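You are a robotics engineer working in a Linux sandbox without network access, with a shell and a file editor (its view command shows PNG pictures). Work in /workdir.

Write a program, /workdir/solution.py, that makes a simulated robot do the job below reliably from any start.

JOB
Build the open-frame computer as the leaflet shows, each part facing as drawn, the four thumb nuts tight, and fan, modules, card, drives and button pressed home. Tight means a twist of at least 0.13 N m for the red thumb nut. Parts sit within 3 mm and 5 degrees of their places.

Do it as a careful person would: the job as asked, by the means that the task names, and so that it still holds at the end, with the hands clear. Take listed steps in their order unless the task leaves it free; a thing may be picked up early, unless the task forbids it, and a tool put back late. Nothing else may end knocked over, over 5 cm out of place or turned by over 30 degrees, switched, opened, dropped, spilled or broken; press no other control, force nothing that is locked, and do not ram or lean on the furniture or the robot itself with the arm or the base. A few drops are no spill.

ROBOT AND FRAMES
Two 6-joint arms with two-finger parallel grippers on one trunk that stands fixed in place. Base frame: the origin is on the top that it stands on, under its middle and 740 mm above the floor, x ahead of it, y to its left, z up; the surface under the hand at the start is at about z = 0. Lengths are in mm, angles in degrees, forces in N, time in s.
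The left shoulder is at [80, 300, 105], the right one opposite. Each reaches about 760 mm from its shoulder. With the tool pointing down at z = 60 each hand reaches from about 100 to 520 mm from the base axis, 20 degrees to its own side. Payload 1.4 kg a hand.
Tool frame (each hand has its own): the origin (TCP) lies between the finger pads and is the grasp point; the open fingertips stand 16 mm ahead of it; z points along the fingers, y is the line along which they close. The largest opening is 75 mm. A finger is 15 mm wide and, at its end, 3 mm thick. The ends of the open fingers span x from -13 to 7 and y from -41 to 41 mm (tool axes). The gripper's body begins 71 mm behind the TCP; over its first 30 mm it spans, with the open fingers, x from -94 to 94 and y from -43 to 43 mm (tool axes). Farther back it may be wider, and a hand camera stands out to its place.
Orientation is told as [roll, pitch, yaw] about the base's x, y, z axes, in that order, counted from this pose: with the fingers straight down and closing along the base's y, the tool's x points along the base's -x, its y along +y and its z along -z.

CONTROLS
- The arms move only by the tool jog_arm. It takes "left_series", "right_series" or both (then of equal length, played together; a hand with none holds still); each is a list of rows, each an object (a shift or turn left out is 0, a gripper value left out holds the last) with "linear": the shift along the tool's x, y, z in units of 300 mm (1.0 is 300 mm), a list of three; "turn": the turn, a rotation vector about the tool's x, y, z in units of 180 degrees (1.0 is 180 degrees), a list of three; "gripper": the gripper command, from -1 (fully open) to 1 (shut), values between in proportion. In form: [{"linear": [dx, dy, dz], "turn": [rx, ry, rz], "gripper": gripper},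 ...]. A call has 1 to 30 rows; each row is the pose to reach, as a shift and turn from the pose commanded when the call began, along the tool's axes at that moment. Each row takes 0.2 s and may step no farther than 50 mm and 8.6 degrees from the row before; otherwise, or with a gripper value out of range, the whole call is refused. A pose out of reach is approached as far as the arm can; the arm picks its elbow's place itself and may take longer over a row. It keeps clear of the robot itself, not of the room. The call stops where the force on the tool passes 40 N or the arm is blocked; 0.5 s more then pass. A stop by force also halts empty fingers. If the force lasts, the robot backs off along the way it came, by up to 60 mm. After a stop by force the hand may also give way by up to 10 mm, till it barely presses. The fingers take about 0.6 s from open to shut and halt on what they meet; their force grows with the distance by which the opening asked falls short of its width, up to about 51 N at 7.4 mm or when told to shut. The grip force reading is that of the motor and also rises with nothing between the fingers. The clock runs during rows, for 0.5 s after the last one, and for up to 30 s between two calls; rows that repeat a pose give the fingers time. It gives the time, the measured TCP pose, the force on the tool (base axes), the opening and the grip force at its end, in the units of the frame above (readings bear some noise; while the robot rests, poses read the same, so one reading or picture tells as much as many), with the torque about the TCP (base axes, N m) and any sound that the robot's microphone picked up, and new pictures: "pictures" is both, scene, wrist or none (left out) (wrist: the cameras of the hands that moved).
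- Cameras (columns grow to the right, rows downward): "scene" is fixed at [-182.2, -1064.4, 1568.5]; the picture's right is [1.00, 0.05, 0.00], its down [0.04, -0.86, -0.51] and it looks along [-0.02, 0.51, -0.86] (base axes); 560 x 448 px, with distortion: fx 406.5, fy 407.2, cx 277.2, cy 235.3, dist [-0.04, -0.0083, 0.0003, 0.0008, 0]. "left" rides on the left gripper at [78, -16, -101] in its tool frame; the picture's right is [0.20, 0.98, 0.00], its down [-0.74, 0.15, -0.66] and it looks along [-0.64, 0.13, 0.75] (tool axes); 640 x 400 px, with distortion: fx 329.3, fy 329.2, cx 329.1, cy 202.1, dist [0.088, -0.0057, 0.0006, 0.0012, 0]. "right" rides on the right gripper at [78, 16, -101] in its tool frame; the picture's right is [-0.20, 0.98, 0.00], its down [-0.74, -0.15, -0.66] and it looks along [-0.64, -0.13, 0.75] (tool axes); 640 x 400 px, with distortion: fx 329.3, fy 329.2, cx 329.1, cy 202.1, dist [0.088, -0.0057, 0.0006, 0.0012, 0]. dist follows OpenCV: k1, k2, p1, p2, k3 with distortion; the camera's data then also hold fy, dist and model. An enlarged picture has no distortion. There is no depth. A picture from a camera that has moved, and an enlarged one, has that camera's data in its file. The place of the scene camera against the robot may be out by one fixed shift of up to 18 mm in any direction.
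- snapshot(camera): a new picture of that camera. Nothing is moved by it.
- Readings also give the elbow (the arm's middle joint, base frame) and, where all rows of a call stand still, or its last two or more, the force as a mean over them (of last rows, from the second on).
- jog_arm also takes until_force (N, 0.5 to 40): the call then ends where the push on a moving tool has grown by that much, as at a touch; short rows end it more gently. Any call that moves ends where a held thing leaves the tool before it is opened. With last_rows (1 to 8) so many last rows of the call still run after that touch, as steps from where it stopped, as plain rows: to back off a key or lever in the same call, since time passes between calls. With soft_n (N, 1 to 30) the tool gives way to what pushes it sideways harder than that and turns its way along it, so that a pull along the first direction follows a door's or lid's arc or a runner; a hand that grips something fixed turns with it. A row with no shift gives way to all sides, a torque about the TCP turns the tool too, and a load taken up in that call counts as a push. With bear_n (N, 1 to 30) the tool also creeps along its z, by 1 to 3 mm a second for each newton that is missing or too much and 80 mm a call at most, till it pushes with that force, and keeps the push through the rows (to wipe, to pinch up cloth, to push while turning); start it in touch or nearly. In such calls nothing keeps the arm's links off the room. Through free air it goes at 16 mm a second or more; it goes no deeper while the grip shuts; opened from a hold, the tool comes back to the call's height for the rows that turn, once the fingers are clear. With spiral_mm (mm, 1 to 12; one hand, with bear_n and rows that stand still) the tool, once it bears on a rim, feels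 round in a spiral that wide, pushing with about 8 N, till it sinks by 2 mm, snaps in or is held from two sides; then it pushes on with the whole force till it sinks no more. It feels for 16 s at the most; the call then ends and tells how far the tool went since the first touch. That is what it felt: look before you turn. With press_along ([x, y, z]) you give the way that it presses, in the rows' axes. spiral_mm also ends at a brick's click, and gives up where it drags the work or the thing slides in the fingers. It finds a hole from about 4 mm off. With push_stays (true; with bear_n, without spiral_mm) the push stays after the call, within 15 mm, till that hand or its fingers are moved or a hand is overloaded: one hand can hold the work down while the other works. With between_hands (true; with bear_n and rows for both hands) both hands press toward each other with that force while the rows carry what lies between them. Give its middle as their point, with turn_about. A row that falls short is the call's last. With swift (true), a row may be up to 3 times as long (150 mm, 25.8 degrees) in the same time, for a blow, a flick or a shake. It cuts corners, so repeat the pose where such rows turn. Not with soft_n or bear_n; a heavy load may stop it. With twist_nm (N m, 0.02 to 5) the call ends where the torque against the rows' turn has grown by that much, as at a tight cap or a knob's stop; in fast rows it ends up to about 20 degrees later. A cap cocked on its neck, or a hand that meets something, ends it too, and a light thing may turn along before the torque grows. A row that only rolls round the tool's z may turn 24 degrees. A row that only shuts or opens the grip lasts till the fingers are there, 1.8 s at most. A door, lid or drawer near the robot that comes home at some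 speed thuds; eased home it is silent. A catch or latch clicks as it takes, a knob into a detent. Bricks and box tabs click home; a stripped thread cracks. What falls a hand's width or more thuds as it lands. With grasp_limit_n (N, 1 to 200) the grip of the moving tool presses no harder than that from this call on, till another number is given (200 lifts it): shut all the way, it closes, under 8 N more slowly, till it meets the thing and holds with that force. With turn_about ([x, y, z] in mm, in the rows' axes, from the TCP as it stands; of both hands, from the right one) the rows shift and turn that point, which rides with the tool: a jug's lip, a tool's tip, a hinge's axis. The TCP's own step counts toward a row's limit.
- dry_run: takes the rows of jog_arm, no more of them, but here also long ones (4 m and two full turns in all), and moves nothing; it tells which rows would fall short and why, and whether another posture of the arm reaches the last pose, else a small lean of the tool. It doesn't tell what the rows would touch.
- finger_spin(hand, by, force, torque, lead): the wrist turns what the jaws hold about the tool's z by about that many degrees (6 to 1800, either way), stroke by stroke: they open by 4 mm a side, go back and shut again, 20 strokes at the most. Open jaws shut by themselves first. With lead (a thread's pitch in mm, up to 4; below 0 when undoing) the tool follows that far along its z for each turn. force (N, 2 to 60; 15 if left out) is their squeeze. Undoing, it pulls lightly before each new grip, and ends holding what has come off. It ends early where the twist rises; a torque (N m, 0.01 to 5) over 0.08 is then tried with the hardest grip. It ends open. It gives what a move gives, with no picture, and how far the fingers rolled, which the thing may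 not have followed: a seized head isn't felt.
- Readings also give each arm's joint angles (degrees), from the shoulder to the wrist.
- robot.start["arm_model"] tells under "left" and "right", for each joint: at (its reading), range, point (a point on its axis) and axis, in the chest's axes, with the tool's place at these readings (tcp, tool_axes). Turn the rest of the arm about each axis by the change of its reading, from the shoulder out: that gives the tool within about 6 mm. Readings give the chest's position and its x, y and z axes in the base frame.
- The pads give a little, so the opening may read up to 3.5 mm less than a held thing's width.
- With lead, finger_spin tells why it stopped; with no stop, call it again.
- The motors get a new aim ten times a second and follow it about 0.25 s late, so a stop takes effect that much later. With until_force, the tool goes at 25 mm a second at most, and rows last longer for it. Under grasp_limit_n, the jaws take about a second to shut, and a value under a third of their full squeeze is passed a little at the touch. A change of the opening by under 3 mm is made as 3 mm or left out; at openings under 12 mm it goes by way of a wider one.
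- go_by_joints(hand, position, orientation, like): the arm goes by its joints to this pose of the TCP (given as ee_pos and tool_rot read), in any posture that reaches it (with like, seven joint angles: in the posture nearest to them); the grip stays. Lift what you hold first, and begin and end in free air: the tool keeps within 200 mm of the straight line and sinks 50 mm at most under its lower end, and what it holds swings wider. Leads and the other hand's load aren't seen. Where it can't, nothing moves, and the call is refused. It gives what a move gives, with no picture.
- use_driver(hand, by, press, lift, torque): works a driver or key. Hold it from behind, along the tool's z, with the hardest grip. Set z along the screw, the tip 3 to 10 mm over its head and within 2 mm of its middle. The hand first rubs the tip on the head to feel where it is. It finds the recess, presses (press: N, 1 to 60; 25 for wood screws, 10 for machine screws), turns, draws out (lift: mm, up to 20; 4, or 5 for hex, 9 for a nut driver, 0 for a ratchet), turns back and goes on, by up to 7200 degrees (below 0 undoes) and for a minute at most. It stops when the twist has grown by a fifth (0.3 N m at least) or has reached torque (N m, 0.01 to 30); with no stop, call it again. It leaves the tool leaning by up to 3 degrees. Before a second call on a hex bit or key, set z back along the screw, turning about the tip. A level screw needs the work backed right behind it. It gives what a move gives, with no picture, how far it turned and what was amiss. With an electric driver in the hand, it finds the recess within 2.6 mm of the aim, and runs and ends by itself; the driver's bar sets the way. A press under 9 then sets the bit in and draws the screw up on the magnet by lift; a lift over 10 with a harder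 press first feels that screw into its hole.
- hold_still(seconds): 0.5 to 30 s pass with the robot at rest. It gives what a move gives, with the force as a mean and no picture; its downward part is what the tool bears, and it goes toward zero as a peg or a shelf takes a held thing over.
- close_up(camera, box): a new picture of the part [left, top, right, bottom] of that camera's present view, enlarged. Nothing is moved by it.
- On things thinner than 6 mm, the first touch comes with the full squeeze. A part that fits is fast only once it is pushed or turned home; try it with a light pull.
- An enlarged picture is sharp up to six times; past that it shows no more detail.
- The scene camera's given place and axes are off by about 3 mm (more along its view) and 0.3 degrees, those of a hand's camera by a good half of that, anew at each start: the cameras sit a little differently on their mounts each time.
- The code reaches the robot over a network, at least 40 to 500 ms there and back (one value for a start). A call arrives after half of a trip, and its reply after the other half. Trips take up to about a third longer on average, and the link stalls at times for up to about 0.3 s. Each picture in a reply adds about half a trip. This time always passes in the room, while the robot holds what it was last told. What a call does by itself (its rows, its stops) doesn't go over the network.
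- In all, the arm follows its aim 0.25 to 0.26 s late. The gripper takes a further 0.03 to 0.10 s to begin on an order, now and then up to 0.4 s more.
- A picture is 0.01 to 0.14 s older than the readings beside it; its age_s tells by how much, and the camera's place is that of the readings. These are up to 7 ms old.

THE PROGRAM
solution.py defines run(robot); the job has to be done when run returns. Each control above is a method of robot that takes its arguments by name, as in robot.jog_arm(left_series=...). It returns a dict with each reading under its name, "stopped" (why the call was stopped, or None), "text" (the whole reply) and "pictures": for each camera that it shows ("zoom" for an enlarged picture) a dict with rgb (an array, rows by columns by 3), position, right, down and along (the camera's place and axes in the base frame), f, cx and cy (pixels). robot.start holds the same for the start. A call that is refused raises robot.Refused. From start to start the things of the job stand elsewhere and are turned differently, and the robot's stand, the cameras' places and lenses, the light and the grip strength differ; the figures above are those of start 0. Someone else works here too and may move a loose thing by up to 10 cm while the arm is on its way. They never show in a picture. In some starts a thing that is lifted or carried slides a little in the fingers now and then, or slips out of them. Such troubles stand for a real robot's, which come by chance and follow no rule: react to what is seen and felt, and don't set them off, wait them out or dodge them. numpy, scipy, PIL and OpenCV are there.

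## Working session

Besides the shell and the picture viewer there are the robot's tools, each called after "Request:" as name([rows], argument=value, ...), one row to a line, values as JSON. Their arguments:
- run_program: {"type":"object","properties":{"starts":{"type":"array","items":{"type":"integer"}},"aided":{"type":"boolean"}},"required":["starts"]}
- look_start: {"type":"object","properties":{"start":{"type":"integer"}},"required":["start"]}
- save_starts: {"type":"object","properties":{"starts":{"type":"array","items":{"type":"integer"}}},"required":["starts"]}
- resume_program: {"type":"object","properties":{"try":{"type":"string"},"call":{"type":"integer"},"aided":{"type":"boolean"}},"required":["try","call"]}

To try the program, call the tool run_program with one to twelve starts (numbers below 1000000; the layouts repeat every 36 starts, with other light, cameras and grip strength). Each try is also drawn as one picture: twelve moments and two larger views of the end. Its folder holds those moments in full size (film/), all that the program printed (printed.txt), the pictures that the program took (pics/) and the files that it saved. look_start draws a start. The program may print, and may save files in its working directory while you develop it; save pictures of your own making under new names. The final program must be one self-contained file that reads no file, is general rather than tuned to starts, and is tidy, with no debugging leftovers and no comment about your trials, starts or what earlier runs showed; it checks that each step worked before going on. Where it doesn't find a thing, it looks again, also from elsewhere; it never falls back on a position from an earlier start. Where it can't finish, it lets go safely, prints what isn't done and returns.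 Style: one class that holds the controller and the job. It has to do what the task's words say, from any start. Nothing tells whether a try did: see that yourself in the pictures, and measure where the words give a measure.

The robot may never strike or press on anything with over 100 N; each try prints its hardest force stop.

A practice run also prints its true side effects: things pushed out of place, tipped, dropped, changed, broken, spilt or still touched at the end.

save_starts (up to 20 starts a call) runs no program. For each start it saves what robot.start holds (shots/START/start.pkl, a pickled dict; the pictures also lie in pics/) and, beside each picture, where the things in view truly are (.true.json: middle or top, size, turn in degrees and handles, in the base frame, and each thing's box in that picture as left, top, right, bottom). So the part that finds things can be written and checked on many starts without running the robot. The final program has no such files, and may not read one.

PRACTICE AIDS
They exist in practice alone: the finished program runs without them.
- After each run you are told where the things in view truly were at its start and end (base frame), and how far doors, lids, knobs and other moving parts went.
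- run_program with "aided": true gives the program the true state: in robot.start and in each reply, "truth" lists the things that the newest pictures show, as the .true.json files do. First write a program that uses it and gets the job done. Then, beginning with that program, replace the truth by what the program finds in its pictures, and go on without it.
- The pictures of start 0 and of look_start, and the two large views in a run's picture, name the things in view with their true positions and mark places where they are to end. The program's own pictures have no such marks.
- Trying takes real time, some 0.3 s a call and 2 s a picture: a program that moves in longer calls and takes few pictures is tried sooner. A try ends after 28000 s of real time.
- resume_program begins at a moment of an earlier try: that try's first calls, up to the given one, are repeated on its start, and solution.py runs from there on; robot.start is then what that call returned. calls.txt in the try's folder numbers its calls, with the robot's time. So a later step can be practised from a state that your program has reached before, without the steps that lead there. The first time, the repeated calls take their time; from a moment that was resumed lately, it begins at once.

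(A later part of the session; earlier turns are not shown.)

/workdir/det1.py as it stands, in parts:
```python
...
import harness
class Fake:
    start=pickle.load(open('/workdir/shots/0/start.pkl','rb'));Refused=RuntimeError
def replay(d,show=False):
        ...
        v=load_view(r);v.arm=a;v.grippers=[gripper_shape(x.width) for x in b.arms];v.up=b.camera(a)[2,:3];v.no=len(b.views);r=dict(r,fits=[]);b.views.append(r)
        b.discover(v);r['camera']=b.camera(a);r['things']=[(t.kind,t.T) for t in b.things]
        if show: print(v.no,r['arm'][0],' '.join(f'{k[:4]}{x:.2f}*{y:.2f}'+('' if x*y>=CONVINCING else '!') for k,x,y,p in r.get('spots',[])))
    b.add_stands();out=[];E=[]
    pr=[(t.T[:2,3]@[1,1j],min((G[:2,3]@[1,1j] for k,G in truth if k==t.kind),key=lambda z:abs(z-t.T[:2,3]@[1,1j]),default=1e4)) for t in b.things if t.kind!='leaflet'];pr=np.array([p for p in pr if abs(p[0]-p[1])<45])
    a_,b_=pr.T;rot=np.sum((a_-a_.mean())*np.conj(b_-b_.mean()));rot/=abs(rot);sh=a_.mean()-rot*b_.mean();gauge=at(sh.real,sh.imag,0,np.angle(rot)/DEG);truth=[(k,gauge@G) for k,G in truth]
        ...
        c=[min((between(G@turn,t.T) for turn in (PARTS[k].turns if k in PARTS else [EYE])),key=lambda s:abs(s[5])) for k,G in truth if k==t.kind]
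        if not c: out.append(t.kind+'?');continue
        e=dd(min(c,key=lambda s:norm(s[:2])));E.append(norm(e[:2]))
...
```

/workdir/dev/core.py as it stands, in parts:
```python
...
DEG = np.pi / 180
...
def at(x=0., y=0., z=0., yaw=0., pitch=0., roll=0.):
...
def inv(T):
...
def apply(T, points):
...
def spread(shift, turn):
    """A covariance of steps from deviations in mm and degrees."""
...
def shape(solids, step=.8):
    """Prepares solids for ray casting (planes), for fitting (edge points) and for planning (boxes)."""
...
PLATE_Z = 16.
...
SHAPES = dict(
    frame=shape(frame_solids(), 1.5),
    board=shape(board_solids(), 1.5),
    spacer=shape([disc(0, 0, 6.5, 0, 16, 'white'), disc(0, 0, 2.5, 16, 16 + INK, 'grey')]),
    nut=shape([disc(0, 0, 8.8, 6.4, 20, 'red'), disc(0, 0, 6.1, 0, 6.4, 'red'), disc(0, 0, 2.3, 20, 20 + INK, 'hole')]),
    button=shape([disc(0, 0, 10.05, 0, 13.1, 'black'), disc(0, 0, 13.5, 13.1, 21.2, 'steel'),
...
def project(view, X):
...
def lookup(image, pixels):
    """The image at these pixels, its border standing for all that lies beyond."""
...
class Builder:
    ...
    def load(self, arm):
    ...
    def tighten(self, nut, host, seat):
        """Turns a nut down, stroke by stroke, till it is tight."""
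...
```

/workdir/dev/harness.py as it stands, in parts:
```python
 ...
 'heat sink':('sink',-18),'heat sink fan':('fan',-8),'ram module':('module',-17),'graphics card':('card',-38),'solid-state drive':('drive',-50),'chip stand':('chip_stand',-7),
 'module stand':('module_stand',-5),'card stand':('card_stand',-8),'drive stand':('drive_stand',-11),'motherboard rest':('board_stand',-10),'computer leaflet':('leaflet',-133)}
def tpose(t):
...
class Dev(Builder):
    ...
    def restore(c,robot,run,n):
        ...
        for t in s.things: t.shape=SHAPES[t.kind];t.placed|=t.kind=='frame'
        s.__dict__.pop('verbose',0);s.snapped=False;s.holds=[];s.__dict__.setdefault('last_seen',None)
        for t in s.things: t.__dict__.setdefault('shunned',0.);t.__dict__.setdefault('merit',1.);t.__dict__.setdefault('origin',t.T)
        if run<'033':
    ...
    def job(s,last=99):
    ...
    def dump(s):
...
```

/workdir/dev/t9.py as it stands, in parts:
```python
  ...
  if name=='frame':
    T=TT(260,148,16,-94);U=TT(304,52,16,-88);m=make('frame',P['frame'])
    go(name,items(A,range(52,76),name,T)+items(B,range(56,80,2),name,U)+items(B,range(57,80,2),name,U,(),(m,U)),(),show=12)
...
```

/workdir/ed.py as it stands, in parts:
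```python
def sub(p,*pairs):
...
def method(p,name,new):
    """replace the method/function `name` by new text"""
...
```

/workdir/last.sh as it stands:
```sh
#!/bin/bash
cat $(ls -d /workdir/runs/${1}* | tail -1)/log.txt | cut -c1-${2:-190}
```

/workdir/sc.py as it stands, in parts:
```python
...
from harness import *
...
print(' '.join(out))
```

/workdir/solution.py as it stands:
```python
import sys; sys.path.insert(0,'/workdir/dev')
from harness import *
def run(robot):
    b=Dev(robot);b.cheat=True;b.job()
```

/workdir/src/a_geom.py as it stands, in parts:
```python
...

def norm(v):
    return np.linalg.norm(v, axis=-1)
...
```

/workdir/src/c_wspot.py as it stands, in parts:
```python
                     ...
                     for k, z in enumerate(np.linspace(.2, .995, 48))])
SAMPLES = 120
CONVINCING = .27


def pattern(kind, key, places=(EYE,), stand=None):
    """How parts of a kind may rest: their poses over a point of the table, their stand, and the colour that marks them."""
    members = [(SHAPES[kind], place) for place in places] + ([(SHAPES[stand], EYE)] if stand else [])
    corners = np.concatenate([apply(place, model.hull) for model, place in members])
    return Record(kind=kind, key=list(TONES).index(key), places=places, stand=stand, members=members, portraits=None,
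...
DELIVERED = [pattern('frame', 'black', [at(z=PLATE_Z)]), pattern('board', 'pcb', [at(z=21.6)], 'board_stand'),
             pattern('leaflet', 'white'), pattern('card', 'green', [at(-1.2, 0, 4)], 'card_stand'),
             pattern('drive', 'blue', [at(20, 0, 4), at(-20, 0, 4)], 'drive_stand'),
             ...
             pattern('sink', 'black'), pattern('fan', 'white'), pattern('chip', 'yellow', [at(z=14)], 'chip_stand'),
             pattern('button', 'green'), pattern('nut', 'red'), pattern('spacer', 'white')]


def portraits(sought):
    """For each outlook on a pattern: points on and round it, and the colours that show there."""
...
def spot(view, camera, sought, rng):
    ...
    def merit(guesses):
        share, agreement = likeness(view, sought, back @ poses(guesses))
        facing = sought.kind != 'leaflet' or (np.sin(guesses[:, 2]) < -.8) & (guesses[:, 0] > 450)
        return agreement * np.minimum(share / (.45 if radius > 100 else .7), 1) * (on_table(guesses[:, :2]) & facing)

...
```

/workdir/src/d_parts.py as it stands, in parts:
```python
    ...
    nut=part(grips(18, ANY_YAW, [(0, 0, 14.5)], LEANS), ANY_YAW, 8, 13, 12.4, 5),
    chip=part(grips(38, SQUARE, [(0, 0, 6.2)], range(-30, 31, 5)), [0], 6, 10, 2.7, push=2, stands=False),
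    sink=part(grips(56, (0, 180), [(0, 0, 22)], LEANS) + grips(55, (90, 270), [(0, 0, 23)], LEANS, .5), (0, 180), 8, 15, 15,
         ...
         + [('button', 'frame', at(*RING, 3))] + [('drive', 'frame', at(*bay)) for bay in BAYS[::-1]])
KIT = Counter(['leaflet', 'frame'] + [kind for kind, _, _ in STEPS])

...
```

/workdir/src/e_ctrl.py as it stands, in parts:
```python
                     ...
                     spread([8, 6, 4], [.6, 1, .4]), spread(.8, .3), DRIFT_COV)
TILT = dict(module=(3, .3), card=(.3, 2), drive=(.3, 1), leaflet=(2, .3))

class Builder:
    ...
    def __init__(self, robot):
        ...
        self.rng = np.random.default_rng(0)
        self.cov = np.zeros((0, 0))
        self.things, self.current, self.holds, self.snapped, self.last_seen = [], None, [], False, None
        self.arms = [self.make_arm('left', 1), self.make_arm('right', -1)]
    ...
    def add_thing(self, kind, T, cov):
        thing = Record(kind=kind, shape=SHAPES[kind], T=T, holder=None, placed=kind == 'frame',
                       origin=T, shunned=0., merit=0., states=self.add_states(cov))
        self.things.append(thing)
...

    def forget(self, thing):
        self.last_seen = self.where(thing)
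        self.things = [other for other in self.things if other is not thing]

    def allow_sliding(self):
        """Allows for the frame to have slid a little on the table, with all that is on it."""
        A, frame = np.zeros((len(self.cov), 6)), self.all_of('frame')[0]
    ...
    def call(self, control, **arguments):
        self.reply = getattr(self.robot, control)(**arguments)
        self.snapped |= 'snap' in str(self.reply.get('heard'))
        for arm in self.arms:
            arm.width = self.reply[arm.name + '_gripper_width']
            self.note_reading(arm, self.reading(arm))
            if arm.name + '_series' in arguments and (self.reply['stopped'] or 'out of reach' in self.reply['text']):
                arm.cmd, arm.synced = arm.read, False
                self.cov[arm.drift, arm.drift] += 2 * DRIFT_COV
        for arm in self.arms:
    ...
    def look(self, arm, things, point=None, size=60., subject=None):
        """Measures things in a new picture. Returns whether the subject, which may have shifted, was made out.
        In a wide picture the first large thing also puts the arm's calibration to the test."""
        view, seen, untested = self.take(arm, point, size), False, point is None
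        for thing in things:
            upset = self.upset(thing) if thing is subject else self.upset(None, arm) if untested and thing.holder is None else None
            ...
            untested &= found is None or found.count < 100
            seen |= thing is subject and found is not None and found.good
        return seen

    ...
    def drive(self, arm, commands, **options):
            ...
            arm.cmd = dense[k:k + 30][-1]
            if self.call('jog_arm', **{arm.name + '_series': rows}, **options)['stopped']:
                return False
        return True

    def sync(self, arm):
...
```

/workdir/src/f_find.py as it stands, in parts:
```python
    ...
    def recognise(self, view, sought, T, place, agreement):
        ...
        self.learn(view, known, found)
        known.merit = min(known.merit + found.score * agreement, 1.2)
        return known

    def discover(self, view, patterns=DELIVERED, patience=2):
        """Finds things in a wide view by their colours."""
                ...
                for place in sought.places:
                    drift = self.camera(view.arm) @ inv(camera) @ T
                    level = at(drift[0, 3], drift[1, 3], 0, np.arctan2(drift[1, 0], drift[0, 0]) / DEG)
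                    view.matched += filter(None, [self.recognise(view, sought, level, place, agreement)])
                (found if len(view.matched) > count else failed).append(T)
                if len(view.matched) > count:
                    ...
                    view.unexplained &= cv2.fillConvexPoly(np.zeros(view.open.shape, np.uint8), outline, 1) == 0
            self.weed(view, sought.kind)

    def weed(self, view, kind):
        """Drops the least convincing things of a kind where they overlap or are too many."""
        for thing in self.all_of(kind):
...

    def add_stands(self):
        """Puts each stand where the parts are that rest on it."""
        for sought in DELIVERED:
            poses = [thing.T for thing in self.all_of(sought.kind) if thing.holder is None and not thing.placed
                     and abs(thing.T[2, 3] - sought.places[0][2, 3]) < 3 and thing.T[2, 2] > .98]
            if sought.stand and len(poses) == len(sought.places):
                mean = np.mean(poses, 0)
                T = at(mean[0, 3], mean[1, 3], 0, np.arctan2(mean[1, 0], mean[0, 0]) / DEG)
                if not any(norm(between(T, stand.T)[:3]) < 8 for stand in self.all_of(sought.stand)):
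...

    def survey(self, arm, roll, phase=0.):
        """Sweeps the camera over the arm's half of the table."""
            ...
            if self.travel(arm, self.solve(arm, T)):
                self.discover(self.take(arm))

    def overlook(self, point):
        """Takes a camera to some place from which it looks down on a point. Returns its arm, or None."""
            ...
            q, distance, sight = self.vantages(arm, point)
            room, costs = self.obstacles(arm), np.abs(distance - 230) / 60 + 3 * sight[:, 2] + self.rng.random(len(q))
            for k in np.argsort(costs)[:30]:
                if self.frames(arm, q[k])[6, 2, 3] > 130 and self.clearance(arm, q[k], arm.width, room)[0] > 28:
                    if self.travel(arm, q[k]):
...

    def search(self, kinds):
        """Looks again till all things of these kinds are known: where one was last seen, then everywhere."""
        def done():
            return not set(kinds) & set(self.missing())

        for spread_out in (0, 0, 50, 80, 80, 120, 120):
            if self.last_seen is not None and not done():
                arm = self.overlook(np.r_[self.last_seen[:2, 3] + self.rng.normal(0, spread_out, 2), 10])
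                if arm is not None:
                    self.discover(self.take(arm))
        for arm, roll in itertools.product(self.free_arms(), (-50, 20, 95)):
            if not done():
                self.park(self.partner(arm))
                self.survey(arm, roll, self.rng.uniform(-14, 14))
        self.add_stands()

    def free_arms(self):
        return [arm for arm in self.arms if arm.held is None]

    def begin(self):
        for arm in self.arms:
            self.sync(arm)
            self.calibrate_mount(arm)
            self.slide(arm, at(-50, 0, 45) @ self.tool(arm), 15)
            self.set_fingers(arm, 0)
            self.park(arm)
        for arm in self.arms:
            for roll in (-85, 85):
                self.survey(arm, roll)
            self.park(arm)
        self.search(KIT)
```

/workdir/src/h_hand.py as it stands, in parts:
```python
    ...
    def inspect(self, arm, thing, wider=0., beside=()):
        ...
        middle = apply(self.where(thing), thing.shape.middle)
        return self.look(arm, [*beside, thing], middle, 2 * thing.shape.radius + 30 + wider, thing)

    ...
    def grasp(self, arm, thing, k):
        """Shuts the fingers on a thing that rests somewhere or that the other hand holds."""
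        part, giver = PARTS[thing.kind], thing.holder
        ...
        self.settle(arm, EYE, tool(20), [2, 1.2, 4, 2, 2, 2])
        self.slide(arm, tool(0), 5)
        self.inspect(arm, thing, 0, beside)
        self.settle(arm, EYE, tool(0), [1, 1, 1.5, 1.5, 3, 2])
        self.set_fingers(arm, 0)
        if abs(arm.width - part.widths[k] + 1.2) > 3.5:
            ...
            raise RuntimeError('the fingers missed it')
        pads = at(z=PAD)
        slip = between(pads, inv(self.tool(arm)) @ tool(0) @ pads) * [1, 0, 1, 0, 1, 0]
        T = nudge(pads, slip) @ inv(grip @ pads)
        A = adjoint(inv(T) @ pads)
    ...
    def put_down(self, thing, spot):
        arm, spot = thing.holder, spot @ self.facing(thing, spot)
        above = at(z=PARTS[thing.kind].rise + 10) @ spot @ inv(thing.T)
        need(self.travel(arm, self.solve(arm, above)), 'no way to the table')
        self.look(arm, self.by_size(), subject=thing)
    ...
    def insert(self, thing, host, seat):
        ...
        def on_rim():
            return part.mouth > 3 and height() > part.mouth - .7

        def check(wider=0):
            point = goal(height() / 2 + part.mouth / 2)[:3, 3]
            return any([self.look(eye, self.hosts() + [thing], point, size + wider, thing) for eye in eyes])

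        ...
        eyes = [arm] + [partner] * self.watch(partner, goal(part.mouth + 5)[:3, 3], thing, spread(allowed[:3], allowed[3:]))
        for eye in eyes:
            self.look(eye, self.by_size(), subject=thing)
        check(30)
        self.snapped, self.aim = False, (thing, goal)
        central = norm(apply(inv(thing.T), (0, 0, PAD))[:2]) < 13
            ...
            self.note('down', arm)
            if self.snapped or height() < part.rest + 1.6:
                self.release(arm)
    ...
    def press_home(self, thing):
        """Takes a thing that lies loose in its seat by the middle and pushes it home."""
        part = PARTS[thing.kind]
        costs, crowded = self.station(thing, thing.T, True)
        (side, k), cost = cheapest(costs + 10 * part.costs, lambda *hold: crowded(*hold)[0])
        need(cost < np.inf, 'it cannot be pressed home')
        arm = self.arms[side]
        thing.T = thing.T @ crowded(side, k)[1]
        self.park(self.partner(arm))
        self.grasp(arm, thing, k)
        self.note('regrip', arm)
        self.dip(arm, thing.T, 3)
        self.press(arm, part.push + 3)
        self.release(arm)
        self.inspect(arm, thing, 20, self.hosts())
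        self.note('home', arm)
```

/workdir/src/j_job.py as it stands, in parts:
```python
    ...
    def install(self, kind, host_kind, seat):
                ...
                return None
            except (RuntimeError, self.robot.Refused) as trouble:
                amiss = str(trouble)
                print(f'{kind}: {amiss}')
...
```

```bash
cd /workdir; python det1.py 036_start44 | cut -c1-50; ids=$(python - <<'E'
import pickle
V=pickle.load(open('/workdir/runs/rep/log.pkl','rb'))['views']
import sys
print(*[i for i,r in enumerate(V) if any(s[0]=='leaflet' and (s[1]>.85 or s[2]>.4) for s in r.get('spots',[]))][:8])
print([(i,round(s[1],2),round(s[2],2),s[3].tolist()) for i,r in enumerate(V) for s in r.get('spots',[]) if s[0]=='leaflet' and (s[1]>.85 or s[2]>.4)],file=sys.stderr)
E
); python see.py rep 4 .45 $ids; python -c "
import cv2,numpy as np,glob
m=cv2.imread('/tmp/m.png');s=cv2.imread('start0/pics/000_scene.png');s=cv2.resize(s,None,fx=m.shape[0]/s.shape[0],fy=m.shape[0]/s.shape[0]);cv2.imwrite('/tmp/m.png',np.hstack([m,s]))"
```

```text
036_start44 85s gauge [-10.6  -3.9  -0.8] fits 403[(2, 0.86, 0.16, [616.0, 459.0]), (3, 0.96, 0.43, [610.0, 331.0]), (4, 0.93, 0.49, [630.0, 64.0]), (10, 0.92, 0.57, [644.0, 16.0]), (11, 0.89, 0.5, [644.0, 326.0]), (20, 0.9, 0.58, [612.0, 182.0]), (25, 0.83, 0.62, [629.0, 28.0])]
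```

View /tmp/m.png

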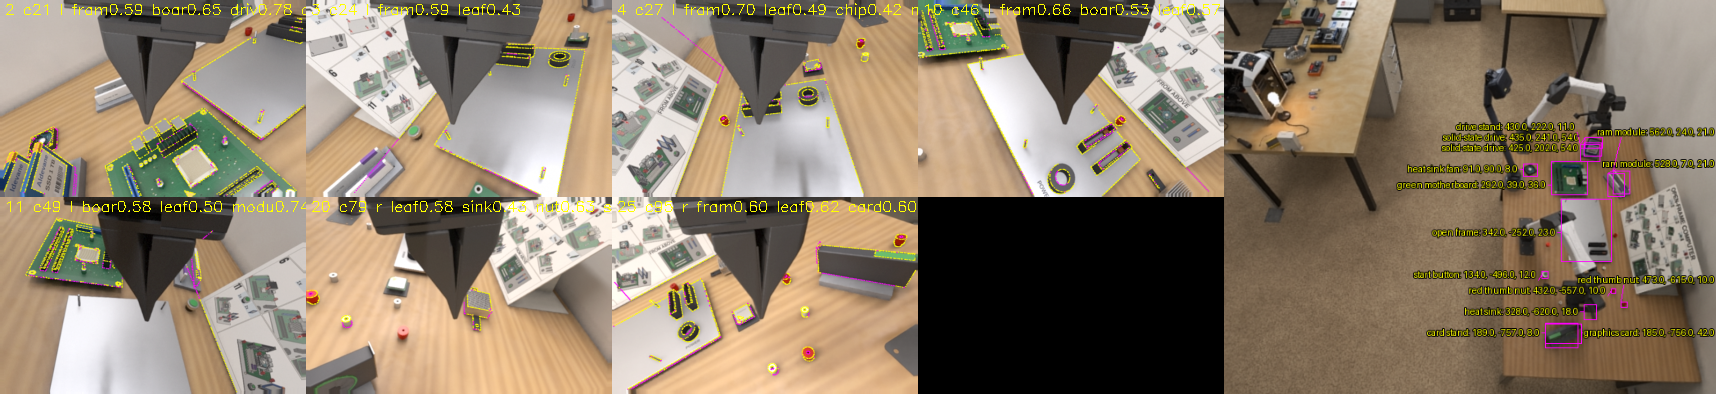

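```bash
cd /workdir; python - <<'E'
import glob,json,numpy as np
R={}
for f in glob.glob('shots/*/pics/*.true.json'):
    d=json.load(open(f));d=d if isinstance(d,list) else d.get('things',d)
    for t in d:
        if t['name']=='computer leaflet': R[int(f.split('/')[1])%36]=t['centre'][:2]+[t['yaw']]
a=np.array(list(R.values()));print(len(R),a.min(0),a.max(0));json.dump(R,open('dev/leaflets.json','w'))
from ed import *
sub('src/c_wspot.py',("""pattern('leaflet', 'white'), pattern('card'""","pattern('card'"),
("""        facing = sought.kind != 'leaflet' or (np.sin(guesses[:, 2]) < -.8) & (guesses[:, 0] > 450)
""",""),("(on_table(guesses[:, :2]) & facing)","on_table(guesses[:, :2])"),
("SAMPLES = 120\n","SAMPLES = 120\nCHART = np.stack(np.meshgrid(np.arange(0, 900, 5), np.arange(-900, 900, 5), 0), -1)[:, :, 0]\n"))
sub('src/d_parts.py',("['leaflet', 'frame']","['frame']"))
sub('src/e_ctrl.py',(", leaflet=(2, .3))",")"),("        self.cov = np.zeros((0, 0))\n","        self.cov, self.paper = np.zeros((0, 0)), np.zeros(CHART.shape[:2])\n"))
sub('src/f_find.py',("    def survey(self","""    def chart(self, view):
        \"\"\"Adds to a map of the table where a view shows paper and where wood.\"\"\"
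        X = apply(inv(self.camera(view.arm)), CHART)
        paper = view.open * (view.maps[list(TONES).index('white')] - view.maps[0])
        self.paper += lookup(paper, project(view, X)) * (X[..., 2] > 20)

    def add_leaflet(self):
        \"\"\"Puts the leaflet, which only stands in the way, where the map shows paper along its foot and wood round it.\"\"\"
        foot = np.arange(-200, 201, 10) - 96j
        probes = np.r_[foot + 8j, foot + 24j, foot - 10j, [side * x - 85j for side in (-1, 1) for x in range(218, 260, 4)]]
        signs, best = np.where(np.arange(len(probes)) < 2 * len(foot), 1, -1), np.array([580., 0, -90])
        for reach in ([130, 600, 40], [15, 60, 5]):
            guesses = best + self.rng.uniform(-1, 1, (40000, 3)) * reach
            points = (guesses[:, :2] @ [1, 1j])[:, None] + np.exp(1j * guesses[:, 2:] * DEG) * probes
            best = guesses[(lookup(np.tanh(self.paper), np.stack([points.real, points.imag + 900], -1) / 5) @ signs).argmax()]
        self.add_thing('leaflet', at(*best[:2], 0, best[2]), spread(0, 0))

    def survey(self"""),
("""                self.discover(self.take(arm))

    def overlook""","""                self.discover(self.take(arm))

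    def overlook"""),
("""            self.weed(view, sought.kind)
""","""            self.weed(view, sought.kind)
        if view.arm.woods:
            self.chart(view)
"""),("        self.search(KIT)\n","        self.add_leaflet()\n        self.search(KIT)\n"))
sub('det1.py',("    b.add_stands();out=[];E=[]\n","    b.add_stands();b.add_leaflet();out=[];E=[];import json;lf=json.load(open('/workdir/dev/leaflets.json'))[str(int(d.split('start')[1])%36)];truth=[x for x in truth if x[0]!='leaflet']+[('leaflet',at(*lf[:2],0,lf[2]))];cv2.imwrite('/tmp/chart_'+d[-2:]+'.png',128+127*np.tanh(b.paper).T[::-1,::-1])\n"),
("if not c: out.append(t.kind+'?');continue","if not c: continue"))
sub('dev/harness.py',("s.__dict__.setdefault('last_seen',None)","s.__dict__.setdefault('last_seen',None);s.__dict__.setdefault('paper',np.zeros(CHART.shape[:2]))"))
E
grep -n "leaflet" src/*.py | cut -c1-140; ./mk.sh; (python det1.py 036_start4[0457] | cut -c1-330)
```

```text
18 [ 516. -222.  -95.] [633. 333. -89.]
src/b_shapes.py:199:    leaflet=shape([box(0, -3, 420, 6, 0, 297, 'white', 1, at(0, -96, 0, roll=-27))], 3),
src/f_find.py:117:    def add_leaflet(self):
src/f_find.py:118:        """Puts the leaflet, which only stands in the way, where the map shows paper along its foot and wood round it."""
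src/f_find.py:126:        self.add_thing('leaflet', at(*best[:2], 0, best[2]), spread(0, 0))
src/f_find.py:176:        self.add_leaflet()
src/h_hand.py:4:        return sorted((thing for thing in self.things if thing.kind != 'leaflet'), key=lambda thing: -thing.shape.radius)
src/j_job.py:32:        """One step of the leaflet, begun anew whenever something goes wrong. Returns what is amiss, or None."""
036_start40 88s gauge [2.1 1.1 0.9] fits 398 true 124 median 2.3 missing []
036_start47 81s gauge [-20.8   3.6  -0.1] fits 386 true 115 median 2.0 missing [][ WARN:0@88.716] global loadsave.cpp:1063 imwrite_ Unsupported depth image for selected encoder is fallbacked to CV_8U.
multiprocessing.pool.RemoteTraceback: 
"""
Traceback (most recent call last):
  File "/workdir/det1.py", line 19, in replay
    b.add_stands();b.add_leaflet();out=[];E=[];import json;lf=json.load(open('/workdir/dev/leaflets.json'))[str(int(d.split('start')[1])%36)];truth=[x for x in truth if x[0]!='leaflet']+[('leaflet',at(*lf[:2],0,lf[2]))];cv2.imwrite('/tmp/chart_'+d[-2:]+'.png',128+127*np.tanh(b.paper).T[::-1,::-1])
                                                              ~~~~~~~~~~~~~~~~~~~~~~~~~~~~~~~~~~~~~~~~~~~~~^^^^^^^^^^^^^^^^^^^^^^^^^^^^^^^^^^
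KeyError: '8'
"""

The above exception was the direct cause of the following exception:

Traceback (most recent call last):
  File "/workdir/det1.py", line 35, in <module>
    Pool(2).map(replay,ds,1)
    ~~~~~~~~~~~^^^^^^^^^^^^^
KeyError: '8'
```

```bash
cd /workdir; python - <<'E'
from ed import *
sub('det1.py',("lf=json.load(open('/workdir/dev/leaflets.json'))[str(int(d.split('start')[1])%36)];truth=[x for x in truth if x[0]!='leaflet']+[('leaflet',at(*lf[:2],0,lf[2]))];cv2.imwrite('/tmp/chart_'+d[-2:]+'.png',128+127*np.tanh(b.paper).T[::-1,::-1])","lf=json.load(open('/workdir/dev/leaflets.json')).get(str(int(d.split('start')[1])%36));truth+=[('leaflet',gauge0@at(*lf[:2],0,lf[2]))] if lf else []"),("class Fake","gauge0=EYE\nclass Fake"))
# patterns
sub('src/c_wspot.py',('''def pattern(kind, key, places=(EYE,), stand=None):
    """How parts of a kind may rest: their poses over a point of the table, their stand, and the colour that marks them."""
    members = [(SHAPES[kind], place) for place in places] + ([(SHAPES[stand], EYE)] if stand else [])
''','''def pattern(kind, key, places=(EYE,), stand=None, load=()):
    """How parts of a kind may rest: the colour that marks them, their poses over a point of the table, their stand,
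    and the shapes and poses of what lies on them."""
    members = [(SHAPES[kind], place) for place in places] + ([(SHAPES[stand], EYE)] if stand else []) + list(load)
'''),("""pattern('spacer', 'white')]
""","""pattern('spacer', 'white')]
LEFT_OVER = ([pattern('drive', 'blue', [at(x, 0, 4)], 'drive_stand') for x in (20, -20)]
             + [pattern('module', 'purple', [at(0, y, 4)], 'module_stand') for y in (18.9, -18.9)])
"""))
sub('src/a_geom.py',("def norm(v):",'''def level(T):
    """The upright pose on the table under T."""
    return at(T[0, 3], T[1, 3], 0, np.arctan2(T[1, 0], T[0, 0]) / DEG)


def norm(v):'''))
sub('src/f_find.py',("""                    drift = self.camera(view.arm) @ inv(camera) @ T
                    level = at(drift[0, 3], drift[1, 3], 0, np.arctan2(drift[1, 0], drift[0, 0]) / DEG)
                    view.matched += filter(None, [self.recognise(view, sought, level, place, agreement)])
""","""                    corrected = level(self.camera(view.arm) @ inv(camera) @ T)
                    view.matched += filter(None, [self.recognise(view, sought, corrected, place, agreement)])
"""),("""        known.merit = min(known.merit + found.score * agreement, 1.2)
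""","""        known.merit, known.stand = min(known.merit + found.score * agreement, 1.2), sought.stand and (sought.stand, place)
"""))
method('src/f_find.py','add_stands','''
    def add_stands(self):
        """Puts a stand under each part that has lately been seen to rest on one."""
        for thing in [thing for thing in self.things if thing.stand]:
            (kind, place), thing.stand = thing.stand, None
            self.things = [other for other in self.things if other.kind != kind]
            self.add_thing(kind, level(thing.T @ inv(place)), spread([3, 3, .3], [.15, .15, 2]))
''')
method('src/f_find.py','search','''
    def search(self, kinds):
        """Looks again till all things of these kinds are known: where one was last seen, then everywhere."""
        def done():
            return not set(kinds) & set(self.missing())

        patterns = [sought for sought in DELIVERED + LEFT_OVER
                    if sum(thing.placed for thing in self.all_of(sought.kind)) + len(sought.places) <= KIT[sought.kind]
                    or sought.kind == 'frame' and not self.all_of('spacer')]
        for spread_out in (0, 0, 50, 80, 80, 120, 120):
            if self.last_seen is not None and not done():
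                arm = self.overlook(np.r_[self.last_seen[:2, 3] + self.rng.normal(0, spread_out, 2), 10])
                if arm is not None:
                    self.discover(self.take(arm), patterns, 4)
        for arm, roll in itertools.product(self.free_arms(), (-50, 20, 95)):
            if not done():
                self.park(self.partner(arm))
                self.survey(arm, roll, patterns, self.rng.uniform(-14, 14))
        self.add_stands()

    def follow_frame(self):
        """Finds the frame again after it has been moved, and takes all that is on it along."""
        frame = self.all_of('frame')[0]
        old, load = frame.T, [thing for thing in self.things if thing.placed and thing is not frame]
        sought = pattern('frame', 'black', [at(z=PLATE_Z)], None, [(thing.shape, inv(level(old)) @ thing.T) for thing in load])
        self.things = [thing for thing in self.things if not thing.placed]
        for spread_out in (0, 30, 60, 60, 90, 90):
            arm = None if self.all_of('frame') else self.overlook(old[:3, 3] + self.rng.normal(0, [spread_out, spread_out, 0]))
            if arm is not None:
                self.discover(self.take(arm), [sought], 4)
        found = self.all_of('frame')
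        for thing in load if found else ():
            self.restart(thing, found[0].T @ inv(old) @ thing.T, spread(1, .5))
        self.things += load + [frame] * (not found)
''')
sub('src/f_find.py',("def survey(self, arm, roll, phase=0.):","def survey(self, arm, roll, patterns, phase=0.):"),("""                self.discover(self.take(arm))

    def overlook""","""                self.discover(self.take(arm), patterns)

    def overlook"""),("self.survey(arm, roll)\n","self.survey(arm, roll, DELIVERED)\n"),("patterns=DELIVERED, patience=2","patterns, patience=2"),
("""
                    if sum(thing.placed for thing in self.all_of(sought.kind)) + len(sought.places) <= KIT[sought.kind]
                    or sought.kind == 'frame' and not self.all_of('spacer')]""","""
                    if sum(thing.placed for thing in self.all_of(sought.kind)) + len(sought.places) <= KIT[sought.kind]]"""))
sub('det1.py',("b.discover(v);","b.discover(v,DELIVERED);"))
sub('src/e_ctrl.py',("origin=T, shunned=0., merit=0.,","origin=T, stand=None, shunned=0., merit=0.,"),
('''        """Measures things in a new picture. Returns whether the subject, which may have shifted, was made out.
        In a wide picture the first large thing also puts the arm's calibration to the test."""
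        view, seen, untested = self.take(arm, point, size), False, point is None
''','''        """Measures things in a new picture and returns the kinds made out. The subject may have shifted.
        In a wide picture the first large thing also puts the arm's calibration to the test."""
        view, seen, untested = self.take(arm, point, size), set(), point is None
'''),("""            seen |= thing is subject and found is not None and found.good
""","""            if found is not None and found.good:
                seen.add(thing.kind)
"""),
("""        self.reply = getattr(self.robot, control)(**arguments)
""","""        try:
            self.reply = getattr(self.robot, control)(**arguments)
        except self.robot.Refused as refusal:
            for arm in self.arms:
                if arm.name + '_series' in arguments or arguments.get('hand') == arm.name:
                    arm.cmd, arm.synced = arm.read, False
            raise RuntimeError(f'the robot refuses: {refusal}') from None
"""),
("""            if self.call('jog_arm', **{arm.name + '_series': rows}, **options)['stopped']:
                return False
""","""            self.call('jog_arm', **{arm.name + '_series': rows}, **options)
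            if arm.cmd is arm.read:
                return False
"""),
("""    def forget(self, thing):
        self.last_seen = self.where(thing)
        self.things = [other for other in self.things if other is not thing]
""","""    def forget(self, thing):
        \"\"\"Gives up the place of a loose thing, and of its twin in the same stand.\"\"\"
        self.last_seen = self.where(thing)
        self.things = [other for other in self.things if other.kind != thing.kind or other.placed
                       or norm(other.T[:3, 3] - thing.T[:3, 3]) > (1 if PARTS[thing.kind].stands else 60)]
"""))
# chip by its lid
sub('src/d_parts.py',("grips(38, SQUARE, [(0, 0, 6.2)], range(-30, 31, 5)), [0], 6, 10, 2.7, push=2, stands=False)","grips(32.2, SQUARE, [(0, 0, 8.5)], range(-25, 26, 5)), [0], 8, 10, 2.7, push=2, stands=False)"))
sub('src/h_hand.py',("return self.look(arm, [*beside, thing], middle,","return thing.kind in self.look(arm, [*beside, thing], middle,"),
("""        self.slide(arm, tool(0), 5)
        self.inspect(arm, thing, 0, beside)
        self.settle(arm, EYE, tool(0), [1, 1, 1.5, 1.5, 3, 2])
""","""        short = 1.8 * (thing.kind == 'chip')
        self.slide(arm, tool(short), 5)
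        self.inspect(arm, thing, 0, beside)
        self.settle(arm, EYE, tool(short), [1, 1, 1.5, 1.5, 3, 2])
        if short:
            self.set_fingers(arm, part.widths[k] + 3.6)
            self.dip(arm, DOWN, short + 3.5)
"""),
("""        pads = at(z=PAD)
        slip = between(pads, inv(self.tool(arm)) @ tool(0) @ pads) * [1, 0, 1, 0, 1, 0]
""","""        pads = at(z=PAD)
        slip = between(pads, inv(self.tool(arm)) @ tool(0) @ pads) * [1, 0, not short, 0, 1, 0]
"""),
('''        """Shuts the fingers on a thing that rests somewhere or that the other hand holds."""''','''        """Shuts the fingers on a thing that rests somewhere or that the other hand holds. The chip is too thin to
        grip by sight alone: the fingertips are set down on the ledge round its lid."""'''),
("        arm, spot = thing.holder, spot @ self.facing(thing, spot)\n","        arm, spot = thing.holder, spot @ self.facing(thing, spot)\n        self.park(self.partner(arm))\n"),
("return part.mouth > 3 and height() > part.mouth - .7","return height() > part.mouth - .7"),
("            return any([self.look(eye, self.hosts() + [thing], point, size + wider, thing) for eye in eyes])","            return set().union(*(self.look(eye, self.hosts() + [thing], point, size + wider, thing) for eye in eyes))"),
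("""        for eye in eyes:
            self.look(eye, self.by_size(), subject=thing)
        check(30)
""",""),
("""                self.sync(arm)
            align()
""","""                self.sync(arm)
            seen = set().union(*(self.look(eye, self.by_size(), subject=thing) for eye in eyes))
            if not seen & check(30) & {'frame', 'board'}:
                self.slide(arm, at(z=50) @ self.tool(arm))
                self.follow_frame()
                raise RuntimeError('the frame is not where it was seen')
            align()
"""),
("if self.snapped or height() < part.rest + 1.6:","if self.snapped or height() < part.rest + min(1.6, (part.mouth - part.rest) / 2.4):"))
sub('src/j_job.py',("""        part = PARTS[thing.kind]
        step = self.offset(thing, host, seat)
        if not self.snapped and (norm(step[:2]) > 5 or step[2] > part.rest + 3 or norm(step[3:5]) > 9 * DEG):
            thing.placed = False
            raise RuntimeError('it does not sit right')
        if thing.kind == 'nut':
            self.tighten(thing, host, seat)
        elif part.snaps and not self.snapped:
            self.press_home(thing)
            need(self.snapped, 'it does not snap in')
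""","""        part = PARTS[thing.kind]

        def sits():
            step = self.offset(thing, host, seat)
            rise = step[2] - part.rest + (thing.kind == 'chip') * 19 * norm(step[3:5])
            return norm(step[:2]) < 3 and rise < 2 and norm(step[3:5]) < (9 if part.round or part.snaps else 4) * DEG

        for _ in range(2):
            arm = None if self.snapped or sits() else self.overlook(thing.T[:3, 3], 150)
            if arm is not None:
                self.look(arm, self.by_size(), subject=thing)
                self.inspect(arm, thing, 30, self.hosts())
        thing.placed = self.snapped or sits()
        need(thing.placed, 'it does not sit right')
        if thing.kind == 'nut':
            self.tighten(thing, host, seat)
        elif part.snaps and not self.snapped:
            self.press_home(thing)
            thing.placed = self.snapped
            need(self.snapped, 'it does not snap in')
"""),("""        for arm in self.arms:
            if arm.held is not None and arm.held.placed:
                self.release(arm)
            elif""","""        for arm in self.arms:
            self.cov += self.upset(None, arm) / 2
            if arm.held is not None and arm.held.placed:
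                self.release(arm)
            elif"""),
("except (RuntimeError, self.robot.Refused) as trouble:\n                amiss","except RuntimeError as trouble:\n                amiss"),
("except (RuntimeError, self.robot.Refused) as trouble:\n                    print","except RuntimeError as trouble:\n                    print"))
sub('src/f_find.py',("def overlook(self, point):","def overlook(self, point, height=230):"),("np.abs(distance - 230) / 60","np.abs(distance - height) / 60"),("[6, 2, 3] > 130 and","[6, 2, 3] > height / 2 + 15 and"))
sub('dev/harness.py',("t.__dict__.setdefault('shunned',0.);","t.__dict__.setdefault('shunned',0.);t.__dict__.setdefault('stand',None);"))
open('solution.py','w').write('''import sys; sys.path.insert(0,'/workdir/dev')
from harness import *
def run(robot):
    b=Dev.restore(robot,'036_start45',825);b.job(9)
''')
E
./mk.sh; python -c "
import sys;sys.path.insert(0,'dev');import harness"
```

```text
(no output)
```

Request:
resume_program(try="036_start45", call=825, aided=true)

```text
start 45: the program ran to its end; ended at 1430 s after 88 calls; force stops 0; side effects: none; picture: runs/037_start45/film.png
truly, at the start (base frame, mm): open frame middle [311.0, -62.0, 23.0], turned -92.0 degrees; green motherboard middle [299.0, 255.0, 36.0], turned -91.0 degrees; white spacer middle [412.0, -362.0, 8.0], turned 95.0 degrees; white spacer middle [485.0, -377.0, 8.0], turned 161.0 degrees; cpu chip middle [335.0, -283.0, 16.0], turned -91.0 degrees; heat sink middle [382.0, -461.0, 18.0], turned 173.0 degrees; red thumb nut middle [440.0, -300.0, 10.0], turned -112.0 degrees; heat sink fan middle [469.0, 439.0, 8.0], turned 143.0 degrees; ram module middle [447.0, 265.0, 21.0], turned -105.0 degrees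; ram module middle [483.0, 255.0, 21.0], turned -105.0 degrees; graphics card middle [276.0, -576.0, 42.0], turned -117.0 degrees; solid-state drive middle [343.0, 448.0, 54.0], turned -78.0 degrees; solid-state drive middle [334.0, 487.0, 54.0], turned -78.0 degrees; module stand middle [465.0, 260.0, 5.0], turned -105.0 degrees; chip stand middle [335.0, -283.0, 7.0], turned -91.0 degrees; drive stand middle [338.0, 468.0, 11.0], turned -78.0 degrees
truly, at the end (base frame, mm): open frame middle [311.0, -62.0, 23.0], turned -92.0 degrees; green motherboard middle [312.0, -9.0, 48.0], turned -92.0 degrees; white spacer middle [239.0, 86.0, 24.0], turned 67.0 degrees; cpu chip middle [319.0, -31.0, 39.0], turned -92.0 degrees; heat sink middle [318.0, -32.0, 59.0], turned -92.0 degrees; red thumb nut middle [239.0, 87.0, 44.0], turned -150.0 degrees; red thumb nut middle [387.0, -106.0, 44.0], turned -129.0 degrees; heat sink fan middle [469.0, 439.0, 8.0], turned 143.0 degrees; ram module middle [447.0, 265.0, 21.0], turned -105.0 degrees; ram module middle [483.0, 255.0, 21.0], turned -105.0 degrees; graphics card middle [276.0, -576.0, 42.0], turned -117.0 degrees; solid-state drive middle [343.0, 448.0, 54.0], turned -78.0 degrees; solid-state drive middle [334.0, 487.0, 54.0], turned -78.0 degrees; drive stand middle [338.0, 468.0, 11.0], turned -78.0 degrees; card stand middle [278.0, -579.0, 8.0], turned -117.0 degrees; chip stand middle [335.0, -283.0, 7.0], turned -91.0 degrees
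```

```bash
cd /workdir; ./last.sh 037 150 | head -30
```

```text
[825 1280s 0r] WAY chip [ 335. -284.  -91.] 1.5 [('right', 15, [0, 0, 9, 90, -5, 0])] 
[855 1326s 25r]   settled chip [-0.66  0.87  9.69 -0.08  0.33  0.21] F [1.1, 1.1, -0.1] w 30.8 v12
[858 1329s 29r]   dipped chip [ 0.35 -0.28  0.45 -1.1  -0.7   0.2 ] F [-3.6, -2.7, 2.6] w 30.8 v14
[859 1332s 31r]   pressed chip [ 0.31  0.04  0.2  -1.14 -0.69  0.21] F [-3.2, -3.5, 3.8] w 30.8 v14
[862 1334s 34r]   down chip [ 0.04  0.01  0.43 -1.11 -0.69  0.18] F [-3.3, -2.5, 2.5] w 30.8 v16
[866 1339s 37r]   released chip [-0.14  0.11 -0.09 -0.03  0.01  0.02] F [0.9, 0.7, -0.1] w 38.7 v18
[866 1339s 37r] DONE chip est [-0.14  0.11 -0.09 -0.03  0.01  0.02] true [array([-0.42,  0.05, -0.22, -0.17])] False
[866 1339s 37r] CHECKPOINT chip
[866 1339s 37r] WAY sink [ 382. -462.  173.] 1.2 [('right', 18, [0, 0, 22, 180, -10, 0])] 
[895 1394s 70r]   settled sink [-0.29  0.57 20.41 -0.34  0.2   0.06] F [0.2, -0.8, -2.9] w 55.6 v31
[898 1398s 75r]   dipped sink [ 0.74 -0.52  7.94 -1.62 -1.26  0.08] F [-1.9, -1.2, -1.2] w 55.6 v33
[900 1404s 78r]   pressed sink [ 0.8  -2.22  0.62  0.16  0.09  0.12] F [2.7, 3.4, 4.2] w 55.6 v33
[903 1405s 82r]   down sink [ 1.02 -0.7   0.43  0.16  0.16 -0.06] F [2.7, 3.5, 1.2] w 55.6 v35
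[907 1411s 87r]   released sink [ 0.21 -0.94  0.02 -0.38  0.92  0.16] F [-1.0, -1.9, -2.1] w 62.5 v37
[907 1411s 87r] DONE sink est [ 0.21 -0.94  0.02 -0.38  0.92  0.16] true [array([ 0.74, -0.98, -0.62, -0.2 ])] False
[907 1411s 87r] CHECKPOINT sink
[913 1430s 91r] times {'go_by_joints': 3, 'jog_arm': 38, 'snapshot': 4, 'close_up': 19, 'route': 1, 'fit': 23}
```

```bash
cd /workdir; cat > solution.py <<'E'
import sys; sys.path.insert(0,'/workdir/dev')
from harness import *
def run(robot):
    Dev(robot).job()
E
df -h /workdir | tail -1; du -sh runs
```

```text
/dev/vda        252G  6.1G   76G   8% /
4.5G	runs
```

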